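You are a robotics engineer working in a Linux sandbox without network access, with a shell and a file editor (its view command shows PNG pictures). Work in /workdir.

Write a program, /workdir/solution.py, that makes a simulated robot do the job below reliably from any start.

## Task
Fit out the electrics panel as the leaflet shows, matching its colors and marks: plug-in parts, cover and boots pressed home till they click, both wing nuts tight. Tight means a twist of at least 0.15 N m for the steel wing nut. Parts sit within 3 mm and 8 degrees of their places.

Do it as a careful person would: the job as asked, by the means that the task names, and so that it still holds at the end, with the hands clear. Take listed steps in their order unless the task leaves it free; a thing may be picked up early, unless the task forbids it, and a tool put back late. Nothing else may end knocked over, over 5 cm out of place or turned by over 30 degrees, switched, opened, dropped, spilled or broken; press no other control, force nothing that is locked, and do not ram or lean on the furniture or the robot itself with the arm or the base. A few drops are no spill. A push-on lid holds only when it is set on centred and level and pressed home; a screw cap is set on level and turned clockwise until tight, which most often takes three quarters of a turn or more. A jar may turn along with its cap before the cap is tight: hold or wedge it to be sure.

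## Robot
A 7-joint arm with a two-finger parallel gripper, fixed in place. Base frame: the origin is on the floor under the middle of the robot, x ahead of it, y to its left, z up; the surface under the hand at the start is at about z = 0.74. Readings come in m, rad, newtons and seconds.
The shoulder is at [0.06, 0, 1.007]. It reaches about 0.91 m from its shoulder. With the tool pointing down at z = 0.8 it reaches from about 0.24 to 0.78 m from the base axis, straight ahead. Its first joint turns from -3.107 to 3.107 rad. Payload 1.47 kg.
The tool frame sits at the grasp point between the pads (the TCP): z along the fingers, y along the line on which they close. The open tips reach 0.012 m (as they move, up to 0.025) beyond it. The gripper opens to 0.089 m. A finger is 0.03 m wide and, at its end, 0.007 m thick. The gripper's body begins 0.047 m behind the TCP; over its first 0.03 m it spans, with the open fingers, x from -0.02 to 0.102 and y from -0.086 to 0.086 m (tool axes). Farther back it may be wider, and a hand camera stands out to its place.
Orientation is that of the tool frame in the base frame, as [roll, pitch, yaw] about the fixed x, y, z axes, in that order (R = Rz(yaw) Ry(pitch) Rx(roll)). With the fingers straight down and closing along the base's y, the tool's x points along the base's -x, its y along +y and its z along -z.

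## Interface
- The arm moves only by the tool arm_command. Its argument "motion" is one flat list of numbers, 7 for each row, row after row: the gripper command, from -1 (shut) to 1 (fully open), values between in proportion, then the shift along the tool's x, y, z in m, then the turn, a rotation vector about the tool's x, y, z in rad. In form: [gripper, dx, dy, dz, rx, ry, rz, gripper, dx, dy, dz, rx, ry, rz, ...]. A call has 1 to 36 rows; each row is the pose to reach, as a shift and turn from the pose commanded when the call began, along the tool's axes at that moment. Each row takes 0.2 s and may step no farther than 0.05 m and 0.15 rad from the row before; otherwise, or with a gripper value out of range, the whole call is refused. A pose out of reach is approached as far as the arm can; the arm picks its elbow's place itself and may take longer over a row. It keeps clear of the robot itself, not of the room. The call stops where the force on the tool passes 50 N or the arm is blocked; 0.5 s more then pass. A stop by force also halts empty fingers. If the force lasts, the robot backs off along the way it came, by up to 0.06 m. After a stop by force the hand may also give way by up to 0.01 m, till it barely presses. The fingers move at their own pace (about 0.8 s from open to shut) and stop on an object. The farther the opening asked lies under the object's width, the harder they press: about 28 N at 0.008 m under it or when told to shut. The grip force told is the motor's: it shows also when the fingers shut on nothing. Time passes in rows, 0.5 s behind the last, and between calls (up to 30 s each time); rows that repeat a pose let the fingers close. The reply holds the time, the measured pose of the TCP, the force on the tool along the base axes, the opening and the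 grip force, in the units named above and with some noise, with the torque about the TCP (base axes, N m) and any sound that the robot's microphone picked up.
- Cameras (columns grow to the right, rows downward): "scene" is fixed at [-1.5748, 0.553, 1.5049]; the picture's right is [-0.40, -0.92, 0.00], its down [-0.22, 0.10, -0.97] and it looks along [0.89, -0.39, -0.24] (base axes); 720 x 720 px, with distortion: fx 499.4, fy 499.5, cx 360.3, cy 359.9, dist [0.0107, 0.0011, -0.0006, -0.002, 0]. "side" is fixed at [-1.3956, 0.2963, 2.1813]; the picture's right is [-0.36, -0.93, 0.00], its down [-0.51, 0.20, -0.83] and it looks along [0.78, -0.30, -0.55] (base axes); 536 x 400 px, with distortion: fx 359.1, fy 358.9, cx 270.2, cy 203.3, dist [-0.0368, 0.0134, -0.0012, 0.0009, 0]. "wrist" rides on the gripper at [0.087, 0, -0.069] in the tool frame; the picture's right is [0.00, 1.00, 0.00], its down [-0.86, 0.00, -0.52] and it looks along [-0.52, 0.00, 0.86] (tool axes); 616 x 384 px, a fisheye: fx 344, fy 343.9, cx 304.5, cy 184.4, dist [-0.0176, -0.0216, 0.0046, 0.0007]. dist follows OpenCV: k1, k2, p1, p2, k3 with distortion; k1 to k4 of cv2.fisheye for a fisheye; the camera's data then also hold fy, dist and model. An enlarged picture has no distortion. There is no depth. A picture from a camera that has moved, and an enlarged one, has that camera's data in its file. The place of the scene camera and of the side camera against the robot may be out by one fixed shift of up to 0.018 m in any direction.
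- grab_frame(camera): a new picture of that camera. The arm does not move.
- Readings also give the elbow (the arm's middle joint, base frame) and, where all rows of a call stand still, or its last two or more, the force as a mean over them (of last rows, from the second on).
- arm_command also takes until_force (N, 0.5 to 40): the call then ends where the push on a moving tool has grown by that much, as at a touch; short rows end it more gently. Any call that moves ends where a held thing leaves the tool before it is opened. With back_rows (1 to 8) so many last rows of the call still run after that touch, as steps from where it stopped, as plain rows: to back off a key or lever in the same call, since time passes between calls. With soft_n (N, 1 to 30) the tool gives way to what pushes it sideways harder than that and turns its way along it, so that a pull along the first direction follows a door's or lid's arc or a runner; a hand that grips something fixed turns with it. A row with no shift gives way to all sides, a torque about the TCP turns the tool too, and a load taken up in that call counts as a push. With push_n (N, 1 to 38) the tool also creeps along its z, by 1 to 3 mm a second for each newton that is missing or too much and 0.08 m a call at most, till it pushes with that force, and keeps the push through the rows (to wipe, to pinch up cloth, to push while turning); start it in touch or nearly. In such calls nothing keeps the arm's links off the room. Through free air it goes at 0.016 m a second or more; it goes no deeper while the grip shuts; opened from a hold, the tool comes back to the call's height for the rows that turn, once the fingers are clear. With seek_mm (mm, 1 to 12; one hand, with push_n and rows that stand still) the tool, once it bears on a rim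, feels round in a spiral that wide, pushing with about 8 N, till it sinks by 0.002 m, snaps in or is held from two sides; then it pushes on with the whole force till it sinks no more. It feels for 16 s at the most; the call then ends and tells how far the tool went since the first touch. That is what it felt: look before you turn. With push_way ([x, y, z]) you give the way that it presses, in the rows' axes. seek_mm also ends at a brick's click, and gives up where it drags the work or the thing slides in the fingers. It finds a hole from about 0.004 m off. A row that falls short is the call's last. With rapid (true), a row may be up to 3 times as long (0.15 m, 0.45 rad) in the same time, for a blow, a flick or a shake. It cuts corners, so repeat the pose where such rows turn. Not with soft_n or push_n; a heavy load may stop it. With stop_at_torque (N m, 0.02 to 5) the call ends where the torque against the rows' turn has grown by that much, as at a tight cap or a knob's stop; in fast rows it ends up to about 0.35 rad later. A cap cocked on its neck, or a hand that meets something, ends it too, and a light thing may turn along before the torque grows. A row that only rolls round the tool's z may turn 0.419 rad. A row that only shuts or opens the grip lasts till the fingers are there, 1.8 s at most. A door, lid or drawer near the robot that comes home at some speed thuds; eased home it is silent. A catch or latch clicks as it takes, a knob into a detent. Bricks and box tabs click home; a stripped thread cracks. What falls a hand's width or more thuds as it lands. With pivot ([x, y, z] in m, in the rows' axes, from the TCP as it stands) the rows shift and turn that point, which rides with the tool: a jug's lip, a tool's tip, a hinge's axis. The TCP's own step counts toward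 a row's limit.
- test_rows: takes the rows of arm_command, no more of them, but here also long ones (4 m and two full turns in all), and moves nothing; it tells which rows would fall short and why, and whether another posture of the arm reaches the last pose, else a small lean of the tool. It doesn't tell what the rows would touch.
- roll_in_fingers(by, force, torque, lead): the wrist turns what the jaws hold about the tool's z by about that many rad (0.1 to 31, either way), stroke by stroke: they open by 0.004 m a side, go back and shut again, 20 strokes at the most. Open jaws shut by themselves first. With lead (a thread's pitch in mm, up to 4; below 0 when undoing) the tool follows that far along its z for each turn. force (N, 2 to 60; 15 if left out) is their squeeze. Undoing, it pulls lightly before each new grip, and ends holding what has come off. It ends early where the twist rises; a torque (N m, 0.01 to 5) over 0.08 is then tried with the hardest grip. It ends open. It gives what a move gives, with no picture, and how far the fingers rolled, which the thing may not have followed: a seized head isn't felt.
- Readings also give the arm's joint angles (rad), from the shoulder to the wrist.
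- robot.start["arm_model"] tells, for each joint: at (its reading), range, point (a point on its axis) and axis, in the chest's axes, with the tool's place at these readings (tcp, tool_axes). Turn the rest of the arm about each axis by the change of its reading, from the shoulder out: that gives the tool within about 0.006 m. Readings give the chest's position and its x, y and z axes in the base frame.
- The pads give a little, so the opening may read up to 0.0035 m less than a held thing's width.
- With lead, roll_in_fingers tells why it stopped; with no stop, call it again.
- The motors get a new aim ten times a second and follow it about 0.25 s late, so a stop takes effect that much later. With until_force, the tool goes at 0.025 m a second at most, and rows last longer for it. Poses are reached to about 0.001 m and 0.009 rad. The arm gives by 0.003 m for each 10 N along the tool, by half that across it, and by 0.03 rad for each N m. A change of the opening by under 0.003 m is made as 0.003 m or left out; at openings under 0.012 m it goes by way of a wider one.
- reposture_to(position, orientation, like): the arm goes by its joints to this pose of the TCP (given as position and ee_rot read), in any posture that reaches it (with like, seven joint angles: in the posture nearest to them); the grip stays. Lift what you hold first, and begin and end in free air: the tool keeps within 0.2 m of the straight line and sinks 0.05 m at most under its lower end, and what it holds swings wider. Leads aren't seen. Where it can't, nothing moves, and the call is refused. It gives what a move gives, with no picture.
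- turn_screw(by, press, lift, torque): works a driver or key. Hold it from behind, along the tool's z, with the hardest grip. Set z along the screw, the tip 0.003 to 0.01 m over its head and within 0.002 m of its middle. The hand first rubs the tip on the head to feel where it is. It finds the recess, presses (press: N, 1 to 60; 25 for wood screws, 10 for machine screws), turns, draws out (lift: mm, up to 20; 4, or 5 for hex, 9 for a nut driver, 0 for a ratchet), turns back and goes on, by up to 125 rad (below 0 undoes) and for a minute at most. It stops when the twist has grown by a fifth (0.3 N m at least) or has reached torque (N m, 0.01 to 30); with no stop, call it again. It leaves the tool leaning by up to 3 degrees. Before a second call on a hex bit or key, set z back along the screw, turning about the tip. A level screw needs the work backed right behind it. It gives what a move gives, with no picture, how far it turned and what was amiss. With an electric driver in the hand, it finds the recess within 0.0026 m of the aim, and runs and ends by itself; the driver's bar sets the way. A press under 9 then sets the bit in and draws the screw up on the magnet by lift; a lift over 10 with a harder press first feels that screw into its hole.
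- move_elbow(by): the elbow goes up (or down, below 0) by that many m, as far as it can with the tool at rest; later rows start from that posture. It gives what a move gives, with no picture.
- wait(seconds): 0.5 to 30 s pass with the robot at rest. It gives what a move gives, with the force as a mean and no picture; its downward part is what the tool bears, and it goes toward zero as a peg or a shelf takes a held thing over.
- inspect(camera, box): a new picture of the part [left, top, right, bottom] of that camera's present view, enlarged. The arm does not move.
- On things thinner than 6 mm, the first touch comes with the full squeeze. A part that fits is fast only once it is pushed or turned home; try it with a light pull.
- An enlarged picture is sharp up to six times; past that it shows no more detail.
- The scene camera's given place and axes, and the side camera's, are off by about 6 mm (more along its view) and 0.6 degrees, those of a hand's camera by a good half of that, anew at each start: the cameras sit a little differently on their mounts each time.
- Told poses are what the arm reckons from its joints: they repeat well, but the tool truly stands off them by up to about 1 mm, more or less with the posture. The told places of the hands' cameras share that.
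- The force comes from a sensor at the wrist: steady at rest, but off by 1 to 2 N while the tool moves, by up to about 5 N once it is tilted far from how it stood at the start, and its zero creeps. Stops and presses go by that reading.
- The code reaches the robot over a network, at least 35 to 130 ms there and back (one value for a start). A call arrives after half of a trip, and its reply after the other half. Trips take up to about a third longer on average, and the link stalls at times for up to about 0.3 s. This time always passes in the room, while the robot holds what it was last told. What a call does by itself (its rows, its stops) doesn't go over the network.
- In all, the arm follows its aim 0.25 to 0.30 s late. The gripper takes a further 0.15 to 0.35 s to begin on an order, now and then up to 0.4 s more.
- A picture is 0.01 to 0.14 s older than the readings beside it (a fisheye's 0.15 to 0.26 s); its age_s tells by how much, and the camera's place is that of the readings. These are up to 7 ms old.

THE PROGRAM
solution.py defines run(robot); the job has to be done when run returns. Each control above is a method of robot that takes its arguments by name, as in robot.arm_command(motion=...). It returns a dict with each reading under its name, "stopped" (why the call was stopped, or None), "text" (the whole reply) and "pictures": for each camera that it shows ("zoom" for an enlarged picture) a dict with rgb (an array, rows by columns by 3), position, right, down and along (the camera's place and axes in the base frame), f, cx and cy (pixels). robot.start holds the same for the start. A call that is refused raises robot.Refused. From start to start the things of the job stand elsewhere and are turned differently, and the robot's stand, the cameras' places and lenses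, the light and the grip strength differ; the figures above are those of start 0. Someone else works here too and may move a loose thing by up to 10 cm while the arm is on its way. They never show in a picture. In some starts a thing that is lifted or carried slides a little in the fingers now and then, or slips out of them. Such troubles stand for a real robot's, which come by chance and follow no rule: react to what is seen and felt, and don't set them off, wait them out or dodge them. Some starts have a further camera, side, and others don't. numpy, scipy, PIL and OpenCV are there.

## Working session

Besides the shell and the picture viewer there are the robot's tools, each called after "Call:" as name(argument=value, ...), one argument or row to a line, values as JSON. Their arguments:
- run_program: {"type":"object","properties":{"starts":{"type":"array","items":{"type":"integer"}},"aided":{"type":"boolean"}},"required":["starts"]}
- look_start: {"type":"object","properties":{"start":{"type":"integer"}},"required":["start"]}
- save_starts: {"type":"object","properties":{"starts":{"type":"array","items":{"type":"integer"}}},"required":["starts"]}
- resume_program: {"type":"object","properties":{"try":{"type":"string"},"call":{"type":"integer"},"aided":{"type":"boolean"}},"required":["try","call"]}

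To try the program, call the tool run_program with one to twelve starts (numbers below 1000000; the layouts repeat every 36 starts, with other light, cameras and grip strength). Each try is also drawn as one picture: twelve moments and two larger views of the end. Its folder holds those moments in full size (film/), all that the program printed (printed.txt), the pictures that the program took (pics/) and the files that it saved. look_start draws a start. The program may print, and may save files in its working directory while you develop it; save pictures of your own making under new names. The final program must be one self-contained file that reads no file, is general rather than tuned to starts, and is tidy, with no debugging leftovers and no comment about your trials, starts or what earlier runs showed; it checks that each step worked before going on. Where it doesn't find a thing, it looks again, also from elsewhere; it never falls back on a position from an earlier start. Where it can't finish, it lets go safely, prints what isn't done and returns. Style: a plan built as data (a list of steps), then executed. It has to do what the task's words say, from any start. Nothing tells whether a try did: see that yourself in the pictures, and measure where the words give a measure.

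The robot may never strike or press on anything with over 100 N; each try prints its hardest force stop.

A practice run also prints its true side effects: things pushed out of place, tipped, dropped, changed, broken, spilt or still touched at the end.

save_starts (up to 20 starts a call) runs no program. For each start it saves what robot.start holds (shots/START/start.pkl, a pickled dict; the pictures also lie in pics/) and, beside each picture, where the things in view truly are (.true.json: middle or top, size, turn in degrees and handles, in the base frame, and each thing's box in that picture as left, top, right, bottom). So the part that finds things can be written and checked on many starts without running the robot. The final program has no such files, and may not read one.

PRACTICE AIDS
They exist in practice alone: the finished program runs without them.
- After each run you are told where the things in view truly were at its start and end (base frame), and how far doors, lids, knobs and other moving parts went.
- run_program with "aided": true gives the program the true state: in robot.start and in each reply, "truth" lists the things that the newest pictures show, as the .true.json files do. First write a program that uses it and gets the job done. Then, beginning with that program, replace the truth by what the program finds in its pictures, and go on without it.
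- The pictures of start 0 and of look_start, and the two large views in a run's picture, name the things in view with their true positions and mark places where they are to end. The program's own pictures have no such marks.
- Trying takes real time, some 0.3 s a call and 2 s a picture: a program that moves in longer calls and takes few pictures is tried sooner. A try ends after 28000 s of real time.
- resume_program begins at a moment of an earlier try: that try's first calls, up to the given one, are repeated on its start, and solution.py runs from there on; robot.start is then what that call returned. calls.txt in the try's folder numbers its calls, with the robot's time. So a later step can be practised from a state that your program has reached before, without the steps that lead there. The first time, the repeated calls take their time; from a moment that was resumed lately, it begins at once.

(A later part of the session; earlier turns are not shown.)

```bash
cd /workdir; cat src/10_geom.py src/20_models.py src/25_kinds.py
```

```text
import collections
import contextlib
import functools
import itertools

import cv2
import numpy as np
from scipy import ndimage
from scipy.spatial.transform import Rotation

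X, Y, Z = np.eye(3)
DEG = np.pi / 180


# ---------------------------------------------------------------- geometry

def unit(v):
    v = np.asarray(v, float)
    return v / np.sqrt((v * v).sum(-1, keepdims=True) + 1e-24)


def cross(a, b):
    return a.take((1, 2, 0), -1) * b.take((2, 0, 1), -1) - a.take((2, 0, 1), -1) * b.take((1, 2, 0), -1)


def shift(*offset):
    T = np.eye(4)
    T[:3, 3] = np.ravel(offset)
    return T


def spin(rotvec):
    T = np.eye(4)
    T[:3, :3] = cv2.Rodrigues(np.asarray(rotvec, float))[0]
    return T


def frame(x, z, origin=(0, 0, 0)):
    T = shift(origin)
    T[:3, :3] = np.column_stack([x, cross(z, x), z])
    return T


def inverse(T):
    out = np.eye(4)
    out[:3, :3] = T[:3, :3].T
    out[:3, 3] = -T[:3, :3].T @ T[:3, 3]
    return out


def carry(T, points):
    return np.asarray(points, float) @ T[:3, :3].T + T[:3, 3]


def rotvec(R):
    return Rotation.from_matrix(R[:3, :3]).as_rotvec()


def apart(A, B):
    """Distance and angle between two poses."""
    return np.linalg.norm(A[:3, 3] - B[:3, 3]), np.linalg.norm(rotvec(A[:3, :3].T @ B[:3, :3]))


def heading(v):
    return np.arctan2(v[1], v[0])


def level(angle):
    return np.array([np.cos(angle), np.sin(angle), 0.0])


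def rectangle(x, y, length, width):
    return np.array([(-1, -1), (1, -1), (1, 1), (-1, 1)]) * (length / 2, width / 2) + (x, y)


def clearance(first, second, moves=np.zeros((1, 3)), horizon=4.0):
    """The least gap between two sets of boxes (centres, axes, half sizes) for each move of the first set."""
    (ca, Ra, ha), (cb, Rb, hb) = first, second
    ea, eb = ((np.abs(R) * h[:, None]).sum(2) for R, h in ((Ra, ha), (Rb, hb)))
    middle, span = (moves.max(0) + moves.min(0)) / 2, np.ptp(moves, axis=0) / 2
    i, j = np.nonzero((np.abs(cb - ca[:, None] - middle) - ea[:, None] - eb - span < horizon).all(2))
    if not len(i):
        return np.full(len(moves), horizon)
    A, B = Ra[i].transpose(0, 2, 1), Rb[j].transpose(0, 2, 1)
    crossed = unit(cross(A[:, :, None], B[:, None]).reshape(-1, 9, 3) + 1e-9)
    axes = np.concatenate([A, B, crossed], 1)
    reach = (np.abs(axes @ Ra[i]) * ha[i, None]).sum(2) + (np.abs(axes @ Rb[j]) * hb[j, None]).sum(2)
    offset = (axes * (cb[j] - ca[i])[:, None]).sum(2)
    return np.minimum((np.abs(offset[..., None] - axes @ moves.T) - reach[..., None]).max(1).min(0), horizon)


def moved(boxes, T, margin=0.0):
    centres, axes, halves = boxes
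    return carry(T, centres), T[:3, :3] @ axes, halves + margin


def joined(sets):
    return tuple(np.concatenate(column) for column in zip(*sets))


class Shape:
    """A rigid thing made of convex prisms: its edges, painted faces and bounding boxes."""

    def __init__(self, step):
        self.step = step
        self.edges, self.spots, self.solids, self.cases, self.corners = [], [], [], [], []

    def _line(self, at, a, b, side, face, radius=0.0, kind=0, inset=0.8):
        length = np.linalg.norm(b - a)
        if length < 1.2:
            return
        inset = min(inset + radius * (kind == 0), length / 2)
        count = max(1, round((length - 2 * inset) / self.step))
        along = (b - a) / length
        for s in inset + (np.arange(count) + 0.5) / count * (length - 2 * inset):
            axes = [at[:3, :3] @ v for v in (along, side, face)]
            self.edges.append([*carry(at, a + along * s), *np.ravel(axes), radius, kind])

    def _paint(self, at, corners, normal, paint):
        if paint is None:
            return
        middle = corners.mean(0)
        area = np.linalg.norm(cross(corners, np.roll(corners, -1, 0)).sum(0)) / 2
        points = [middle] + [middle + 0.62 * (c - middle) for c in corners[::1 + len(corners) // 7]]
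        for point in points:
            self.spots.append((carry(at, point), at[:3, :3] @ normal, area ** 0.7 / len(points), paint))

    def prism(self, outline, low, high, paint=None, bevel=0.0, at=np.eye(4), radius=0.0, seen=True):
        outline = np.column_stack([outline, np.zeros(len(outline))])
        following = np.roll(outline, -1, 0)
        sides = unit(cross(following - outline, Z))
        for a, b, side, before in zip(outline, following, sides, np.roll(sides, 1, 0)):
            if not seen:
                break
            for z, face in ((high - bevel, Z), (low + bevel, -Z)):
                lift = z * Z - bevel * side
                self._line(at, a + lift, b + lift, side, face, bevel, inset=0.0 if radius else 0.8)
            if not radius:
                corner = a - bevel * (side + before) / (1 + side @ before)
                self._line(at, corner + low * Z, corner + high * Z, side, before, bevel)
            wall = np.array([a + low * Z, b + low * Z, b + high * Z, a + high * Z])
            self._paint(at, wall, side, paint)
        if radius and seen:
            for kind in (1, -1):
                middle = outline.mean(0)
                self._line(at, middle + (low + bevel) * Z, middle + (high - bevel) * Z, Z, Z, radius, kind)
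        self._paint(at, outline + high * Z, Z, paint)
        self._paint(at, outline + low * Z, -Z, paint)
        normals = np.vstack([sides, Z, -Z]) @ at[:3, :3].T
        offsets = np.r_[(sides * outline).sum(1), high, -low] + normals @ at[:3, 3]
        self.solids.append(np.column_stack([normals, offsets - 0.45 * bevel - 0.05]))
        points = np.vstack([outline + low * Z, outline + high * Z])
        self.corners.append(carry(at, points))
        least, most = points.min(0), points.max(0)
        self.cases.append((carry(at, (least + most) / 2), at[:3, :3], (most - least) / 2))
        return self

    def box(self, x, y, length, width, low, high, paint=None, **options):
        return self.prism(rectangle(x, y, length, width), low, high, paint, **options)

    def cylinder(self, x, y, radius, low, high, paint=None, **options):
        count = 24 if radius > 6 else 12
        angles = np.arange(count) * 2 * np.pi / count
        outline = np.column_stack([np.cos(angles), np.sin(angles)]) * radius * (1 + 3 / count ** 2) + (x, y)
        return self.prism(outline, low, high, paint, radius=radius, **options)

    def cap(self, height):
        """Gives the last prism a chamfered top, which takes room but shows no edges of its own."""
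        centre, axes, halves = self.cases.pop()
        self.cases.append((centre + height / 2 * Z, axes, halves + height / 2 * Z))
        return self

    def mark(self, outline, z, paint=None, at=np.eye(4)):
        outline = np.column_stack([outline, np.full(len(outline), z)])
        for a, b in zip(outline, np.roll(outline, -1, 0)):
            self._line(at, a, b, Z, Z, inset=0.3)
        low, high = np.sort(carry(at, [outline.min(0) - 0.5, outline.max(0) + 0.5]), axis=0)
        self.spots = [spot for spot in self.spots if (spot[0] < low).any() or (spot[0] > high).any()]
        self._paint(at, outline + 0.1 * Z, Z, paint)
        return self

    def patch(self, outline, z, paint, at=np.eye(4)):
        self._paint(at, np.column_stack([outline, np.full(len(outline), z)]), Z, paint)
        return self

    def dots(self, points, z, paint, weight):
        self.spots += [(np.array([x, y, z]), Z, weight, paint) for x, y in points]
        return self

    def done(self):
        self.planes = np.vstack(self.solids)
        self.first_plane = np.cumsum([0] + [len(s) for s in self.solids[:-1]])
        self.edges = np.array(self.edges).reshape(-1, 14)
        self.hull = np.vstack(self.corners)
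        self.middle = (self.hull.min(0) + self.hull.max(0)) / 2
        self.radius = np.linalg.norm(self.hull - self.middle, axis=1).max()
        self.cases = tuple(np.array(column) for column in zip(*self.cases))
        self.spots = tuple(np.array(column) for column in zip(*self.spots))
        return self

    def contains(self, T, points):
        outside = carry(inverse(T), points) @ self.planes[:, :3].T - self.planes[:, 3]
        return (np.maximum.reduceat(outside, self.first_plane, axis=1) < 0).any(1)

    def hides(self, T, points, eye):
        """Which points this shape, at pose T, hides from the eye."""
        back = inverse(T)
        normals, offsets = self.planes[:, :3], self.planes[:, 3]
        start = carry(back, points) @ normals.T - offsets
        end = normals @ carry(back, eye) - offsets
        with np.errstate(divide='ignore', invalid='ignore'):
            crossing = start / (start - end)
        enter = np.where(start > 0, np.where(end < 0, crossing, 2.0), 0.0)
        leave = np.where((start <= 0) & (end > 0), crossing, 1.0)
        enter = np.maximum.reduceat(enter, self.first_plane, axis=1)
        return (enter < np.minimum.reduceat(leave, self.first_plane, axis=1)).any(1)

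    def unhidden(self, T, points, eye, others):
        free = ~self.hides(T, points, eye)
        centres = np.array([pose[:3, :3] @ shape.middle + pose[:3, 3] for shape, pose in others]).reshape(-1, 3)
        gaps = np.linalg.norm(cross(centres - eye, unit(carry(T, self.middle) - eye)), axis=1) - self.radius
        for gap, (shape, pose) in zip(gaps, others):
            if gap < shape.radius:
                free &= ~shape.hides(pose, points, eye)
        return free

    def faces(self, T, eye, others=()):
        """Painted points that the eye sees, with their weights and paints."""
        point, normal, weight, paint = self.spots
        facing = (normal * unit(carry(inverse(T), eye) - point)).sum(1)
        keep = np.flatnonzero(facing > 0.2)
        keep = keep[self.unhidden(T, carry(T, point + 0.2 * normal)[keep], eye, others)]
        return carry(T, point[keep]), (weight * facing)[keep], paint[keep]

    def outline(self, T, eye, others=()):
        """Points and directions of the edges that the eye sees, and which of them are silhouette."""
        edges = self.edges
        point, along, side, face = (edges[:, i:i + 3] for i in (0, 3, 6, 9))
        radius, kind = edges[:, 12:13], edges[:, 13]
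        sight = unit(carry(inverse(T), eye) - point)
        front, top = (side * sight).sum(1) > 0.06, (face * sight).sum(1) > 0.06
        outward = unit(cross(along, sight))
        outward *= np.where(kind != 0, kind, np.sign((outward * (side + face)).sum(1)))[:, None]
        crease = front & top & (kind == 0)
        outward[crease] = unit(side + face)[crease]
        keep = front | top | (kind != 0)
        point = (point + radius * outward)[keep]
        probe = carry(T, point + 0.15 * outward[keep] + 0.3 * sight[keep])
        free = self.unhidden(T, probe, eye, others)
        return carry(T, point[free]), along[keep][free] @ T[:3, :3].T, ~crease[keep][free]


# ---------------------------------------------------------------- the kit (mm)

DECK, RACK_TOP, RIB, ROD_TOP, CHAMFER = 26.0, 15.0, 15.0, 111.0, 0.9
FUSES = ('green', 'red', 'yellow', 'beige', 'blue', 'white')
ALONG_X, ALONG_Y = frame(X, -Y), frame(Y, X)
RELAY_BLADES = ((8, 0, ALONG_Y), (0, 8.4, ALONG_X), (0, -8.4, ALONG_X), (-8.4, 0, ALONG_X))
FLASHER_BLADES = ((-8, 0, ALONG_Y), (2, 8.4, ALONG_X), (2, -8.4, ALONG_X))
FUSE_BLADES = ((4.6, 0, ALONG_X), (-4.6, 0, ALONG_X))
WING = np.array([(5.5, 1.5), (10.1, 2.9), (15.9, 8.3), (16.8, 13.1), (14.4, 16.8), (10.4, 16.2), (5.7, 9)])


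def panel_shape():
    s, rim = Shape(2.0).box(-0.5, 3, 200, 308, 0, 6, bevel=0.8), DECK - CHAMFER
    for x, y in ((0, 95), (0, 143), (80, 25), (-85, 25), (70, -132), (-45, -143)):
        s.patch(rectangle(x, y, 30, 24), 6, 'slate')
    s.box(58, -59, 54, 84, 6, rim).cap(CHAMFER).mark(rectangle(58, -59, 7.5, 41.5), rim)
    for k, (blades, paint) in enumerate([(RELAY_BLADES, 'blue')] * 3 + [(FLASHER_BLADES, 'white')]):
        s.box(-6, 11 - 45 * k, 34, 34, 6, rim).cap(CHAMFER).mark(rectangle(-21.4, 11 - 45 * k, 2.5, 22), rim + 0.3)
        s.patch(rectangle(-6, 11 - 45 * k, 34, 40), rim, paint)
        for x, y, way in blades:
            s.mark(rectangle(x - 6, y + 11 - 45 * k, *((7.5, 2.3) if way is ALONG_X else (2.3, 7.5))), rim)
    s.box(-62, -59.5, 27.7, 117, 17, rim).cap(CHAMFER).box(-62, -59.5, 36, 125, 6, 17, bevel=0.5)
    for k, colour in enumerate(FUSES):
        s.mark(rectangle(-90.5, -12 - 19 * k, 16, 16), 6.1, colour).mark(rectangle(-62, -12 - 19 * k, 15.5, 2.1), rim)
    for side in (1, -1):
        s.box(side * 58.5, 95, 3, 66, 6, 21.5).cylinder(side * 70, 95, 3, 6, ROD_TOP, bevel=1.0)
        s.mark(rectangle(side * 44, 50, 16, 16), 6.1, 'red' if side > 0 else 'black')
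        for y in (-140.7, 147):
            s.cylinder(-0.5 + side * 89, y, 5, 6, 8.5, bevel=1.2)
        for y in (63.5, 126.5):
            s.box(side * 43.5, y, 27, 3, 6, 21.5)
    return s.done()


def with_blades(s, blades, length, width):
    w, tip = width / 2, -length
    outline = np.array([(-w, 0), (-w, tip + 1.8), (1.4 - w, tip), (w - 1.4, tip), (w, tip + 1.8), (w, 0)])
    for x, y, way in blades:
        s.prism(outline, -0.42, 0.42, 'metal', at=shift(x, y, 0) @ way)
    return s.done()


def relay_shape():
    s = Shape(1.5).box(0, 0, 27.9, 27.9, 0, 25, 'black', bevel=1.0).mark(rectangle(-10, 0, 4, 22.2), 25.2, 'white')
    return with_blades(s, RELAY_BLADES, 11, 6.4)


def flasher_shape():
    s = Shape(1.5).cylinder(0, 0, 15, 0, 30, 'orange', bevel=1.2).mark(rectangle(-8.7, 0, 4, 16), 30.2, 'black')
    return with_blades(s, FLASHER_BLADES, 11, 6.4)


def fuse_shape(colour):
    s = Shape(1.0).box(0, 0, 18.95, 5.06, 3, 12.3, colour, bevel=0.4).box(0, 0, 14.4, 4.2, 0, 3, colour)
    return with_blades(s, FUSE_BLADES, 6.6, 5.3)


def nut_shape():
    s = Shape(1.0).cylinder(0, 0, 6.5, 0, 9, 'metal', bevel=0.3)
    for angle in (0, np.pi):
        s.prism(WING, -1.45, 1.45, 'metal', at=spin(angle * Z) @ ALONG_X)
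    return s.done()


def ignition_shape():
    letters = np.array([(2.5, 25), (-2.5, 25), (-2.7, 20.6), (3.4, 20), (3.2, 7.7), (0.5, 10.5), (3.5, 2.2), (3.5, -2.8),
                        (-2.5, -9.4), (-0.8, -14.4)])
    s = Shape(2.5).box(0, 0, 50, 78, 0, 20, 'blue', bevel=1.5).box(0, 0, 6, 40, -8, 0, seen=False)
    return s.dots(letters, 20, 'white', 7).dots(-letters, 20, 'blue', 7).done()


def battery_shape():
    s = Shape(2.5).box(0, 0, 111.6, 57.6, 0, 85, 'black', bevel=2.0)
    for side, paint in ((1, 'red'), (-1, None)):
        s.cylinder(side * 38, -18.8, 3.9, 85, 93, bevel=0.6).mark(rectangle(side * 19, -19, 15.2, 15.2), 85.1, paint)
    return s.done()


def bar_shape():
    s = Shape(2.0).box(0, 0, 163.6, 17.8, 0, 6, 'metal')
    ring = 4.1 * np.array([level(a)[:2] for a in np.arange(12) * np.pi / 6])
    for side in (1, -1):
        s.mark(ring + (side * 70, 0), 6).mark(ring + (side * 70, 0), 0, at=spin(np.pi * X))
    return s.done()


def rack_shape():
    s = Shape(2.5).box(0, 0, 34, 184, 0, RACK_TOP - CHAMFER, 'white').cap(CHAMFER)
    for k in range(6):
        s.mark(rectangle(0, 30 * (k - 2.5), 15.5, 2.2), RACK_TOP - CHAMFER)
    return s.done()


def cradle_shape():
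    s = Shape(2.5).box(0, 0, 40, 76, 0, 3, 'wood', bevel=0.3)
    for side in (1, -1):
        s.box(0, side * 31, 40, 10, 3, 13, 'wood', bevel=0.3)
    return s.done()


def rest_shape():
    s = Shape(9.0).box(-24, 0, 100, 170, 0, 3, seen=False)
    return s.box(0, 0, 44, 80, 3, RIB, seen=False).box(-66, 0, 8, 120, 3, RIB, seen=False).done()


def leaflet_shape():
    s = Shape(8.0).box(148, 0, 296, 430, -2, 2, at=shift(-96, 0, 0) @ spin(-63.3 * DEG * Y), seen=False)
    return s.box(135, 0, 270, 430, -2, 2, at=shift(96, 0, 0) @ spin(-102.5 * DEG * Y), seen=False).done()


def fingertip(gap):
    """How far the fingers reach beyond the tool centre point."""
    return np.sqrt(55 ** 2 - (gap / 2 - 10) ** 2) - 30.7


@functools.lru_cache(maxsize=64)
def hand_shape(gap):
    s, tip = Shape(1.0), fingertip(gap)
    pad = np.array([(-13, 0), (13, 0), (15, 2), (15, 35.5), (13, 37.5), (-13, 37.5), (-15, 35.5), (-15, 2)])
    for side in (1, -1):
        s.prism(pad + (0, tip - 37.5), -1, 1, at=shift(0, side * (gap / 2 + 1), 0) @ ALONG_X)
        s.box(0, side * (gap / 2 + 4.6), 30, 5.2, tip - 38, tip)
        s.box(0, side * (gap / 2 + 10.6), 16.8, 6.8, tip - 45, tip - 11.5)
        s.box(0, side * (gap / 2 + 10), 31, 16, -50, tip - 38, seen=False)
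        s.box(0, side * (gap / 2 + 31), 14, 32, -75, tip - 47, seen=False)
    for x, length, width, low, high in ((0, 42, 104, -80, -47), (0, 74, 100, -150, -80), (-40, 22, 36, -128, -80),
                                        (0, 86, 112, -180, -150), (0, 92, 92, -300, -180)):
        s.box(x, 0, length, width, low, high, seen=False)
    return s.done()


def camera_shape():
    at = shift(87, 0, -69) @ spin(-31.1 * DEG * Y)
    return Shape(9.0).box(0, 0, 24, 24, -12, 12, at=at).box(-38, 0, 60, 10, -12, 2, at=at @ spin(-6 * DEG * Y)).done()


@functools.lru_cache(maxsize=64)
def hand_boxes(gap):
    """Boxes round the hand and its camera, with room to spare behind the fingers."""
    centres, axes, halves = joined([hand_shape(gap).cases, CAMERA.cases])
    return centres, axes, halves + 2.5 * (centres[:, 2:] < -45)


PANEL, CAMERA = panel_shape(), camera_shape()
SOCKET_ROW = Shape(9.0).box(-6, -56.5, 34, 169, 12, DECK).done()


class Grip:
    """One way for the jaws to stand to a part, with the shifts at which the pads still cover it well."""

    def __init__(self, shape, face, size, width, share, turn):
        self.shape, self.size, self.width, self.share, self.turn = shape, size, width, share, turn
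        self.tips = face @ spin(turn * Y)
        self.base = self.tips @ shift(0, 0, -fingertip(width))

    def shifts(self):
        """Shifts of the tool along its own axes, and how poor the hold is at each."""
        grid = np.array([(x, 0, z) for x in np.arange(-18, 19, 1.5) for z in np.arange(-6, 22, 0.5 if min(self.size) < 3 else 1)])
        steps = np.linspace(-1, 1, 9)
        patch = carry(spin(-self.turn * Y), [(u * self.size[0], 0, v * self.size[1]) for u in steps for v in steps])
        x, z = grid[:, :1], grid[:, 2:]
        covered = ((np.abs(patch[:, 0] - x) < 14.5) & (np.abs(patch[:, 2] - z + 18.7) < 18.3)).mean(1)
        hull = carry(inverse(self.tips), self.shape.hull)
        wide = hull[np.abs(hull[:, 1]) > self.width / 2 + 0.6]
        good = (covered >= self.share * covered.max()) & ~((np.abs(wide[:, 0] - x) < 16) & (wide[:, 2] < z + 1)).any(1)
        return grid[good], (2 * (1 - covered / covered.max()) + 0.01 * np.abs(grid).sum(1))[good]


def across(angles, width, length, low, high, lean=180, share=0.5, cost=0.0):
    """Holds on a part's sides: the pads are to cover this length, between these heights."""
    return [(frame(level(angle * DEG), -Z, (0, 0, (low + high) / 2)), (length / 2, (high - low) / 2), width,
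             lean, share, cost) for angle in angles]


def endwise(angles, low, high, length, depth, aside=0.0, cost=3.0):
    """Holds from a part's top to its foot, good only for fetching it."""
    return [(frame(cross(side * Z, level(angle * DEG)), level(angle * DEG), (aside, 0, (low + high) / 2)),
             (length / 2, depth / 2), high - low, 70, 0.7, cost) for angle in angles for side in (1, -1)]


def on_sides(count):
    return [spin(90 * DEG * X) @ spin(2 * np.pi * k / count * Z) for k in range(count)]


class Kind:
    """A sort of thing: its shape and chief paint, how it may lie and where the jaws may take it."""

    def __init__(self, shape, paint, rests, holds=(), odd=(), turns=1, guises=1, steady=1, firm=None, edge=3.5,
                 rolls=False):
        self.shape, self.paint, self.holds, self.firm, self.edge = shape, paint, holds, firm, edge
        self.turns, self.guises, self.steady, self.rolls = turns, guises, steady, rolls
        self.usual = len(rests)
        self.rests = [shift(-carry(R, shape.middle) * (1, 1, 0) - carry(R, shape.hull)[:, 2].min() * Z) @ R
                      for R in (*rests, *odd)]

    def grips(self):
        """All grips, with their costs and the tool's axes in the part's frame."""
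        found = [(Grip(self.shape, face, size, width, share, turn * DEG), cost)
                 for face, size, width, lean, share, cost in self.holds
                 for turn in range(-170, 181, 10) if abs(turn) <= lean]
        grips, costs = zip(*found)
        return grips, np.array(costs), np.array([grip.base[:3, :3] for grip in grips])

    def twins(self, T):
        """The poses that are the same as this one."""
        return [T @ spin(2 * np.pi * k / self.turns * Z) for k in range(self.turns)]

    def lookalikes(self, T):
        """The poses that only marks and blades tell from this one."""
        return [T @ spin(2 * np.pi * k / self.guises * Z) for k in range(self.guises)]


UPRIGHT, FLIPPED = [np.eye(4)], [spin(np.pi * X)]
OVER_X, OVER_Y, ALL_ROUND = (90, 270), (0, 180), range(0, 360, 15)


def fuse_kind(colour):
    holds = across(OVER_X, 18.95, 4.6, 3.3, 12, share=0.3) + across(OVER_Y, 5.06, 18, 3.3, 12)
    for aside, length, cost in ((0, 12, 3.0), (4.6, 4, 5.0), (-4.6, 4, 5.0)):
        holds += endwise(OVER_X, -6.6, 12.3, length, 1, aside, cost)
    return Kind(fuse_shape(colour), colour, on_sides(1), holds, on_sides(4)[1:2] + UPRIGHT + FLIPPED, turns=2, firm=5.06)


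def boot_kind(colour):
    return Kind(Shape(1.0).cylinder(0, 0, 8, 0, 15, colour, bevel=2.0).done(), colour, UPRIGHT,
                across(ALL_ROUND, 16, 6, 7, 13, share=0.6), on_sides(1), turns=24, rolls=True)


KINDS = {
    'panel': Kind(PANEL, 'slate', UPRIGHT),
    'leaflet': Kind(leaflet_shape(), 'white', UPRIGHT),
    'battery': Kind(battery_shape(), 'black', UPRIGHT, across(OVER_Y, 57.6, 30, 56, 82, lean=30, share=0.8), guises=2),
    'pad': Kind(Shape(2.5).box(0, 0, 111, 57, 0, 6, 'rust', bevel=1.0).done(), 'rust', UPRIGHT,
                across(OVER_Y, 57, 20, 0.5, 5.5, lean=40, share=0.35), turns=2),
    'squeezed pad': Kind(Shape(2.5).box(0, 0, 111, 55.2, 0, 6, 'rust', bevel=1.0).done(), 'rust', UPRIGHT),
    'bar': Kind(bar_shape(), 'metal', UPRIGHT, across(OVER_Y, 17.8, 20, 0.5, 5.5, lean=40, share=0.35), turns=2),
    'ignition unit': Kind(ignition_shape(), 'blue', [spin(18 * DEG * Y), spin(-18 * DEG * Y)] + UPRIGHT,
                          across(OVER_X, 50, 30, 2, 18, lean=60) + across(OVER_Y, 78, 30, 2, 18), guises=2, steady=2),
    'cover': Kind(Shape(2.5).box(0, 0, 34, 123, 0, 23.4, 'clear', bevel=0.5).done(), 'clear', UPRIGHT,
                  across(OVER_X, 34, 30, 6, 22, lean=40), turns=2, edge=1.2),
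    'flasher': Kind(flasher_shape(), 'orange', on_sides(12),
                    across(ALL_ROUND, 30, 8, 2, 28) + endwise(range(0, 360, 30), -11, 30, 20, 20), UPRIGHT + FLIPPED,
                    guises=18, steady=13, rolls=True),
    'relay': Kind(relay_shape(), 'black', on_sides(4),
                  across(OVER_X + OVER_Y, 27.9, 26, 1, 24) + endwise(OVER_X + OVER_Y, -11, 25, 20, 20), UPRIGHT + FLIPPED,
                  guises=4, steady=5),
    'wing nut': Kind(nut_shape(), 'metal', on_sides(1),
                     across(OVER_X, 33.6, 5, 10, 16, share=0.95) + across(OVER_Y, 2.9, 28, 10, 16, lean=0)
                     + endwise(OVER_X, 0, 16.8, 26, 3), UPRIGHT, turns=2, firm=2.9, rolls=True),
    'red boot': boot_kind('red'),
    'black boot': boot_kind('black'),
    'rest': Kind(rest_shape(), 'wood', UPRIGHT),
    'rack': Kind(rack_shape(), 'white', UPRIGHT, turns=2),
    'cradle': Kind(cradle_shape(), 'wood', UPRIGHT, turns=2),
    **{f'{colour} fuse': fuse_kind(colour) for colour in FUSES},
}
```

```bash
cd /workdir; cat src/30_vision.py src/35_search.py
```

```text
# ---------------------------------------------------------------- pictures

# Colours as shares of the table's, with the spread of their hue and of their lightness, and how far glare bleaches them.
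PAINTS = {
    'slate': ((0.42, 0.48, 0.62), 0.035, 0.4, 0), 'black': ((0.28, 0.29, 0.34), 0.035, 0.5, 0),
    'white': ((1.15, 1.21, 1.38), 0.016, 0.3, 0), 'metal': ((1.0, 1.06, 1.25), 0.018, 0.6, 0),
    'clear': ((0.78, 0.81, 0.87), 0.011, 0.3, 0), 'blue': ((0.33, 0.58, 1.17), 0.035, 0.6, 0.2),
    'red': ((1.05, 0.32, 0.34), 0.03, 0.6, 0.45), 'rust': ((0.87, 0.37, 0.27), 0.035, 0.4, 0),
    'orange': ((1.14, 0.62, 0.19), 0.035, 0.5, 0.15), 'yellow': ((1.2, 1.1, 0.42), 0.022, 0.4, 0.2),
    'beige': ((1.11, 0.96, 0.73), 0.012, 0.35, 0.2), 'wood': ((0.82, 0.65, 0.47), 0.016, 0.5, 0),
    'green': ((0.37, 0.92, 0.56), 0.04, 0.5, 0.25), 'table': ((1.0, 1.0, 1.0), 0.008, 0.4, 0),
}


def tone(rgb):
    total = rgb.sum(-1, keepdims=True) + 0.06
    return np.concatenate([(rgb[..., ::2] + 0.02) / total, np.log(total)], -1)


def table_tint(rgb):
    """The colour of the table, taken as the commonest of the warm, light ones in a picture."""
    pixels = rgb[::4, ::4].reshape(-1, 3).astype(np.float32)
    warmth = pixels[:, 1] - pixels[:, 2] + 0.2 * pixels.sum(1)
    return np.median(pixels[warmth >= np.percentile(warmth, 70)], axis=0)


def camera_pose(picture):
    T = shift(np.asarray(picture['position']) * 1000)
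    T[:3, :3] = Rotation.from_matrix(np.column_stack([picture[axis] for axis in ('right', 'down', 'along')])).as_matrix()
    return T


class View:
    """An undistorted picture with the pose of the camera that took it."""

    def __init__(self, picture, mount=np.eye(4), cover=(), tint=None):
        self.rgb = np.asarray(picture['rgb'], np.uint8)
        self.tint = tint if tint is not None else table_tint(self.rgb)
        self.told = camera_pose(picture)
        self.focal, self.centre = picture['f'], np.array([picture['cx'], picture['cy']])
        self.cover = list(cover)
        self.layers = {}
        self.lines = np.full((*self.rgb.shape[:2], 2), 100, np.uint8)
        self.remount(mount)

    def remount(self, mount):
        self.pose = self.told @ mount
        self.eye = self.pose[:3, 3]

    def project(self, points):
        local = (points - self.eye) @ self.pose[:3, :3]
        return local[..., :2] / np.maximum(local[..., 2:], 1.0) * self.focal + self.centre

    def rays(self, pixels):
        flat = (np.asarray(pixels, float) - self.centre) / self.focal
        return np.concatenate([flat, np.ones_like(flat[..., :1])], -1) @ self.pose[:3, :3].T

    def ground(self, pixels, height):
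        rays = self.rays(pixels)
        return self.eye + rays * ((height - self.eye[2]) / np.minimum(rays[..., 2:], -1e-3))

    def scale(self, point):
        """Pixels to the millimetre at a point."""
        return self.focal / max((point - self.eye) @ self.pose[:3, 2], 1.0)

    def holds(self, pixels, border=2):
        size = np.array(self.rgb.shape[1::-1])
        return ((pixels > border) & (pixels < size - 1 - border)).all(-1)

    def slopes(self, pixels, blur):
        """Colour gradients at some pixels; the root evens them out between dark and bright things."""
        blur = 2 ** (round(2 * np.log2(np.clip(blur, 1, 12))) / 2)
        stride = round(blur / 1.25)
        if blur not in self.layers:
            soft = cv2.GaussianBlur(16 * np.sqrt(self.rgb + np.float32(8)), (0, 0), blur)
            self.layers[blur] = [np.rint(cv2.Sobel(soft, cv2.CV_32F, *d)[::stride, ::stride] * 16 * blur).astype(np.int16)
                                 for d in ((1, 0), (0, 1))]
        return [sample(layer, pixels / stride) / np.float32(128) for layer in self.layers[blur]]

    def likeness(self, paint):
        """How near each pixel comes to a paint, from 0 to 250."""
        if paint not in self.layers:
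            colour, hue, light, gloss = PAINTS[paint]
            pure = tone(np.array(colour))
            glare = (tone(np.array(PAINTS['white'][0])) - pure) * (1, 1, 0)
            root = np.linalg.cholesky(np.linalg.inv(np.diag([hue, hue, light]) ** 2 + np.outer(glare, glare) * 0.2 ** 2)).T / 2
            off, glare = cv2.transform(self.tones(), np.column_stack([root, -root @ pure])), np.float32(root @ glare)
            if gloss:
                off -= np.clip(off @ glare / (glare @ glare), 0, gloss)[..., None] * glare
            self.layers[paint] = np.rint(250 / (1 + cv2.transform(off * off, np.ones((1, 3)))) ** 2).astype(np.uint8)
        return self.layers[paint]

    def tones(self):
        if 'tone' not in self.layers:
            self.layers['tone'] = tone(cv2.GaussianBlur(self.rgb / np.float32(self.tint), (0, 0), 1.0)).astype(np.float16)
        return self.layers['tone'].astype(np.float32)

    def contrast(self, pixels, normals, blur):
        """Strength of the edges that cross the normals at these pixels."""
        dx, dy = self.slopes(pixels, blur)
        nx, ny = normals[..., :1].astype(np.float32), normals[..., 1:].astype(np.float32)
        across, along = (np.sqrt(np.einsum('...i,...i', v, v)) for v in (dx * nx + dy * ny, dy * nx - dx * ny))
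        return np.maximum(across - 1.5 * along, 0)

    def busyness(self, scale):
        """How near each pixel is to edges that no known thing accounts for, from 0 to 250."""
        if 'busy' not in self.layers:
            pixels = np.dstack(np.meshgrid(*(np.arange(0, size, 2) for size in self.rgb.shape[1::-1])))
            strength = sum((slope ** 2).sum(-1) for slope in self.slopes(pixels, 0.5 * scale))
            fresh = strength / (strength + 30) * (self.lines[::2, ::2] == 100).all(-1)
            near = np.clip(cv2.GaussianBlur(np.float32(fresh), (0, 0), 1.5 * scale) / 0.3, 0, 1)
            self.layers['busy'] = cv2.resize(np.uint8(250 * near ** 2), self.rgb.shape[1::-1])
        return self.layers['busy']

    def discount(self, shape, T, others=()):
        """Notes where a known thing's edges run, so that they don't speak for another."""
        points, pixels, normals, _ = self.edges(shape, T, others)
        for point, pixel, (x, y) in zip(points, pixels, normals):
            scale = self.scale(point)
            ends = np.rint(pixel + np.outer((1, -1), (y, -x)) * scale * shape.step / 2).astype(int).tolist()
            cv2.line(self.lines, *ends, (200 * x * x, 100 + 200 * x * y), int(min(2 * scale, 4 + scale)) + 1)

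    def novelty(self, pixels, normals):
        x, y = normals.T
        alike = np.einsum('...i,...i', sample(self.lines, pixels) / 100 - 1, np.column_stack([x * x - y * y, 2 * x * y]))
        return 1 - 0.75 * np.clip(alike, 0, 1) ** 4

    def edges(self, shape, T, others=()):
        points, along, outer = shape.outline(T, self.eye, [*self.cover, *others])
        pixels = self.project(points)
        tangent = unit(self.project(points + 0.1 * along) - pixels)
        keep = self.holds(pixels, 4)
        return points[keep], pixels[keep], (tangent[:, ::-1] * (1, -1))[keep], outer[keep]


def sample(image, pixels):
    flat = np.asarray(pixels, np.float32).reshape(-1, 2)
    count = len(flat)
    flat = np.resize(flat, (count // 1024 + 1, 1024, 2))
    values = cv2.remap(image, flat, None, cv2.INTER_LINEAR, borderMode=cv2.BORDER_REPLICATE)
    return values.reshape(-1, *image.shape[2:])[:count].reshape(pixels.shape[:-1] + image.shape[2:])


def match_edges(view, shape, T, reach, others=()):
    """Pairs the model's edges with the picture's: points, lever rows (mm to mm), offsets and weights."""
    points, pixels, normals, outer = view.edges(shape, T, others)
    if not len(points):
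        return np.zeros((0, 3)), np.zeros((0, 3)), np.zeros(0), np.zeros(0)
    scale = view.scale(points.mean(0))
    width = max(reach * scale, 2.0)
    steps = np.linspace(-width, width, 21)
    line = pixels[:, None] + normals[:, None] * steps[:, None]
    strength = view.contrast(line, normals[:, None], width / 6)
    peak = (strength[:, 1:-1] >= strength[:, :-2]) & (strength[:, 1:-1] > strength[:, 2:])
    merit = peak * np.sqrt(strength[:, 1:-1]) * np.exp(-1.2 * (steps[1:-1] / width) ** 2)
    rows, best = np.arange(len(points)), merit.argmax(1) + 1
    before, at, after = (strength[rows, best + k] for k in (-1, 0, 1))
    offset = steps[best] + 0.5 * (after - before) / np.maximum(2 * at - before - after, 1e-6) * width / 10
    weight = (merit.max(1) > 0) * at ** 2 / (at ** 2 + 25) * np.where(outer, 1.0, 0.6)
    local = (points - view.eye) @ view.pose[:3, :3]
    rows = np.column_stack([normals, -(normals * local[:, :2]).sum(1) / local[:, 2]])
    rows = rows * view.focal / local[:, 2:] / scale @ view.pose[:3, :3].T
    return points, rows, np.clip(offset, -width, width) / scale, weight


def robust_step(rows, offsets, weights, reach, prior, drift):
    """Least squares that drops outliers; the prior pulls the unknowns toward -drift."""
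    step = np.zeros(rows.shape[1])
    for limit in (1.2, 0.8, 0.6, 0.5):
        trust = weights * np.maximum(1 - ((offsets - rows @ step) / (limit * reach)) ** 2, 0) ** 2
        trust /= (0.3 + 0.5 * reach) ** 2
        step = np.linalg.solve(rows.T @ (rows * trust[:, None]) + prior,
                               rows.T @ (trust * offsets) - prior @ drift)
    return step


def fit(shape, T, views, slack, reaches=(3, 2, 1, 0.6, 0.4), others=(), axes=np.eye(3)):
    """Moves a pose until its edges lie on those in the views.

    The slack tells how far it may shift (mm) along and turn (degrees) about the given axes.
    """
    prior = np.diag(1 / (np.array(slack) * [1, 1, 1, DEG, DEG, DEG]) ** 2)
    drift = np.zeros(6)
    for reach in reaches:
        middle = carry(T, shape.middle)
        points, rows, offsets, weights = joined([match_edges(v, shape, T, reach, others) for v in views])
        rows = np.hstack([rows @ axes, cross(points - middle, rows) @ axes])
        step = robust_step(rows, offsets, weights, reach, prior, drift)
        drift += step
        T = shift(middle + axes @ step[:3]) @ spin(axes @ step[3:]) @ shift(-middle) @ T
    return T


def fit_mount(sightings, mount, T, reaches):
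    """Finds how the camera sits on its mount together with the pose of the panel.

    A sighting is a view, a shape, its pose (None for the panel's) and, if known, where the view itself shows it.
    """
    prior = np.diag(1 / np.array([50, 50, 50, 0.002, 0.002, 1, 8, 8, 8, 0.02, 0.02, 0.02]) ** 2)
    for reach in reaches:
        blocks = []
        for view, shape, held, shown in sightings:
            view.remount(mount)
            pose = T if held is None else held
            near = pose if shown is None else view.pose @ shown
            points, rows, offsets, weights = match_edges(view, shape, near, reach if shown is None else 1.0)
            offsets = offsets + (rows * (points - carry(pose @ inverse(near), points))).sum(1)
            axes = view.pose[:3, :3]
            panel = np.hstack([rows, cross(points - T[:3, 3], rows)]) * (held is None)
            camera = -np.hstack([rows @ axes, cross(points - view.eye, rows) @ axes])
            blocks.append((np.hstack([panel, camera]), offsets, weights))
        drift = np.r_[0, 0, 0, cross(Z, T[:3, 2])[:2], 0, mount[:3, 3], rotvec(mount)]
        step = robust_step(*joined(blocks), reach, prior, drift)
        T = shift(T[:3, 3] + step[:3]) @ spin(step[3:6]) @ shift(-T[:3, 3]) @ T
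        mount = mount @ shift(step[6:9]) @ spin(step[9:])
    for view, *_ in sightings:
        view.remount(mount)
    return mount, T


def agreement(kind, T, view, blur, others=(), offsets=np.zeros((1, 2)), most=400):
    """How well a view shows a thing's edges and its paints at each pixel offset, and how much of it is in view."""
    points, pixels, normals, outer = (a[::1 + len(a) // most] for a in view.edges(kind.shape, T, others))
    spots, weights, paints = kind.shape.faces(T, view.eye, [*view.cover, *others])
    spots = view.project(spots)
    weights = weights * view.holds(spots)
    if len(points) < 5 or not weights.any():
        return np.zeros((2, len(offsets))), 0.0
    pixels = pixels + offsets[:, None]
    strength = view.contrast(pixels, normals, blur * view.scale(points.mean(0))) ** 2
    support = strength / (strength + kind.edge ** 2) * view.novelty(pixels, normals)
    shares = np.where(outer, 1.0, 0.4)[:, None] * (normals @ np.linalg.eigh(normals.T @ normals)[1]) ** 2
    edges = np.sqrt((support @ shares.sum(1) / shares.sum()) * (support @ shares / (shares.sum(0) + 1e-9)).min(1))
    colours = sum(sample(view.likeness(paint), spots[paints == paint] + offsets[:, None]) @ weights[paints == paint]
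                  for paint in set(paints))
    return np.array([edges, colours / 250 / weights.sum()]), weights.sum()


def rating(kind, T, views, others=(), play=0.8):
    """How well the views agree with a thing at this pose, from 0 to 1; each view may be off by some play."""
    total, weight = np.zeros(2), 1e-6
    for view in views:
        steps = np.linspace(-play, play, 5) * view.scale(T[:3, 3])
        shares, seen = agreement(kind, T, view, 0.3, others, np.array(list(itertools.product(steps, steps))), 200)
        total, weight = total + seen * shares[:, shares[0].argmax()], weight + seen
    return total[0] / weight * np.sqrt(total[1] / weight)


def exposure(shape, T, views, others):
    """Falls from 1 toward 0 where other things would hide most of a thing from all views."""
    shares = [shape.faces(T, view.eye, others)[1].sum() / shape.faces(T, view.eye)[1].sum() for view in views]
    return min(1.0, 1.6 * max(shares, default=0.0))


def ranked(rated):
    return sorted(rated, key=lambda item: -item[0])


def sweep(kind, view, ground, reach, others=()):
    """The likeliest rough poses of a thing on a patch of ground, with their odds: a few usual ones and one of each odd sort."""
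    grain = kind.shape.radius / 11
    steps = np.arange(-(reach // grain), reach // grain + 1) * grain
    moves = np.array([(x, y, 0) for x in steps for y in steps]) @ ground[:3, :3].T
    middle = carry(ground, kind.rests[0][2, 3] * Z)
    offsets = view.project(middle + moves) - view.project(middle)
    found = collections.defaultdict(list)
    for index, rest in enumerate(kind.rests):
        turns = kind.turns if abs(rest[2, 2]) > 0.99 else 1
        for yaw in np.arange(0, 360 / turns, 12 if turns < 12 else 360):
            T = ground @ spin(yaw * DEG * Z) @ rest
            edges, colours = agreement(kind, T, view, 0.7 * grain, others, offsets, most=70)[0]
            merit = edges * np.sqrt(colours)
            found[index if index >= kind.usual else 0].append((merit.max(), shift(moves[merit.argmax()]) @ T))
    return [(0.8 if odd else 1.0, T) for odd, poses in found.items() for _, T in ranked(poses)[:1 if odd else 3]]


def align(kind, T, view, reach, others=()):
    """Shifts a pose on the level to where a view agrees with it best."""
    middle, steps = carry(T, kind.shape.middle), np.linspace(-reach, reach, 25)
    moves = np.array([(x, y, 0) for x in steps for y in steps])
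    edges, colours = agreement(kind, T, view, reach / 16, others, view.project(middle + moves) - view.project(middle), 200)[0]
    return shift(moves[np.argmax(edges * np.sqrt(colours))]) @ T


def settle(kind, T, views, others=(), loose=1.0):
    """Fits a rough pose of a lying thing to the views."""
    grain = kind.shape.radius / 11
    reaches = np.geomspace(2 * grain, max(0.5, 1.2 / max(view.scale(T[:3, 3]) for view in views)), 5)
    tilt = loose if len(kind.rests) > 1 else 0.1
    return fit(kind.shape, T, views, (10, 10, 0.3 * loose, tilt, tilt, 15), reaches, others)


def blobs(kind, view, height, count, others=()):
    """Places where a view has most of a kind's chief paint outside other things, with how much."""
    scale = view.scale(view.ground(np.array(view.rgb.shape[1::-1]) / 2, height))
    size = 0.7 * scale * np.sqrt(np.ptp(carry(kind.rests[0], kind.shape.hull)[:, :2], axis=0).prod())
    paint = view.likeness(kind.paint).copy()
    if kind.shape.radius < 20:
        paint = cv2.multiply(paint, view.busyness(scale), scale=1 / 250)
    for shape, T in others:
        corners = np.clip(view.project(carry(T, shape.hull)), -9000, 9000)
        cv2.fillConvexPoly(paint, cv2.convexHull(corners.astype(np.int32)), 0)
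    shrink = min(1.0, 12 / size)
    paint, bare = (cv2.resize(image / np.float32(250), None, fx=shrink, fy=shrink, interpolation=cv2.INTER_AREA)
                   for image in (paint, view.likeness('table')))
    size *= shrink
    merit = cv2.GaussianBlur(paint, (0, 0), 0.35 * size) - 0.7 * cv2.GaussianBlur(paint, (0, 0), size)
    rows, columns = np.nonzero((merit == ndimage.maximum_filter(merit, int(1.5 * size))) & (merit > 0.04))
    best = np.argsort(-merit[rows, columns])[:count]
    rows, columns = rows[best], columns[best]
    points = view.ground((np.column_stack([columns, rows]) + 0.5) / shrink - 0.5, height)
    return list(zip(merit[rows, columns], points, cv2.GaussianBlur(bare, (0, 0), 1.3 * size)[rows, columns]))


def find_leaflet(panel, views):
    """The leaflet's pose: where its foot parts white paper from bare table, behind the panel."""
    grid = np.array(list(itertools.product(range(260, 380, 6), range(-180, 181, 8))))
    along = np.linspace(-205, 205, 11)
    paper = [(-93, y, 6) for y in along] + [(-96 + h / 2, y, h) for y in (-205, 205) for h in range(15, 90, 15)]
    table = [(-102, y, 0) for y in along] + [(x, y, 0) for y in (-220, 220) for x in range(-96, -66, 6)]
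    best = (0.0, None)
    for yaw in np.arange(-15, 16, 2) * DEG:
        total = seen = 0
        for view, (paint, spots) in itertools.product(views, (('metal', paper), ('table', table))):
            pixels = view.project(carry(panel, carry(spin(yaw * Z), spots) + np.c_[grid, 0 * grid[:, 0]][:, None]))
            inside = view.holds(pixels)
            total, seen = total + (sample(view.likeness(paint), pixels) * inside).sum(1, float), seen + inside.sum(1)
        merit = total / (seen + 5)
        if merit.max() > best[0]:
            best = merit.max(), panel @ shift(*grid[merit.argmax()], 0) @ spin(yaw * Z)
    return best[1]
```

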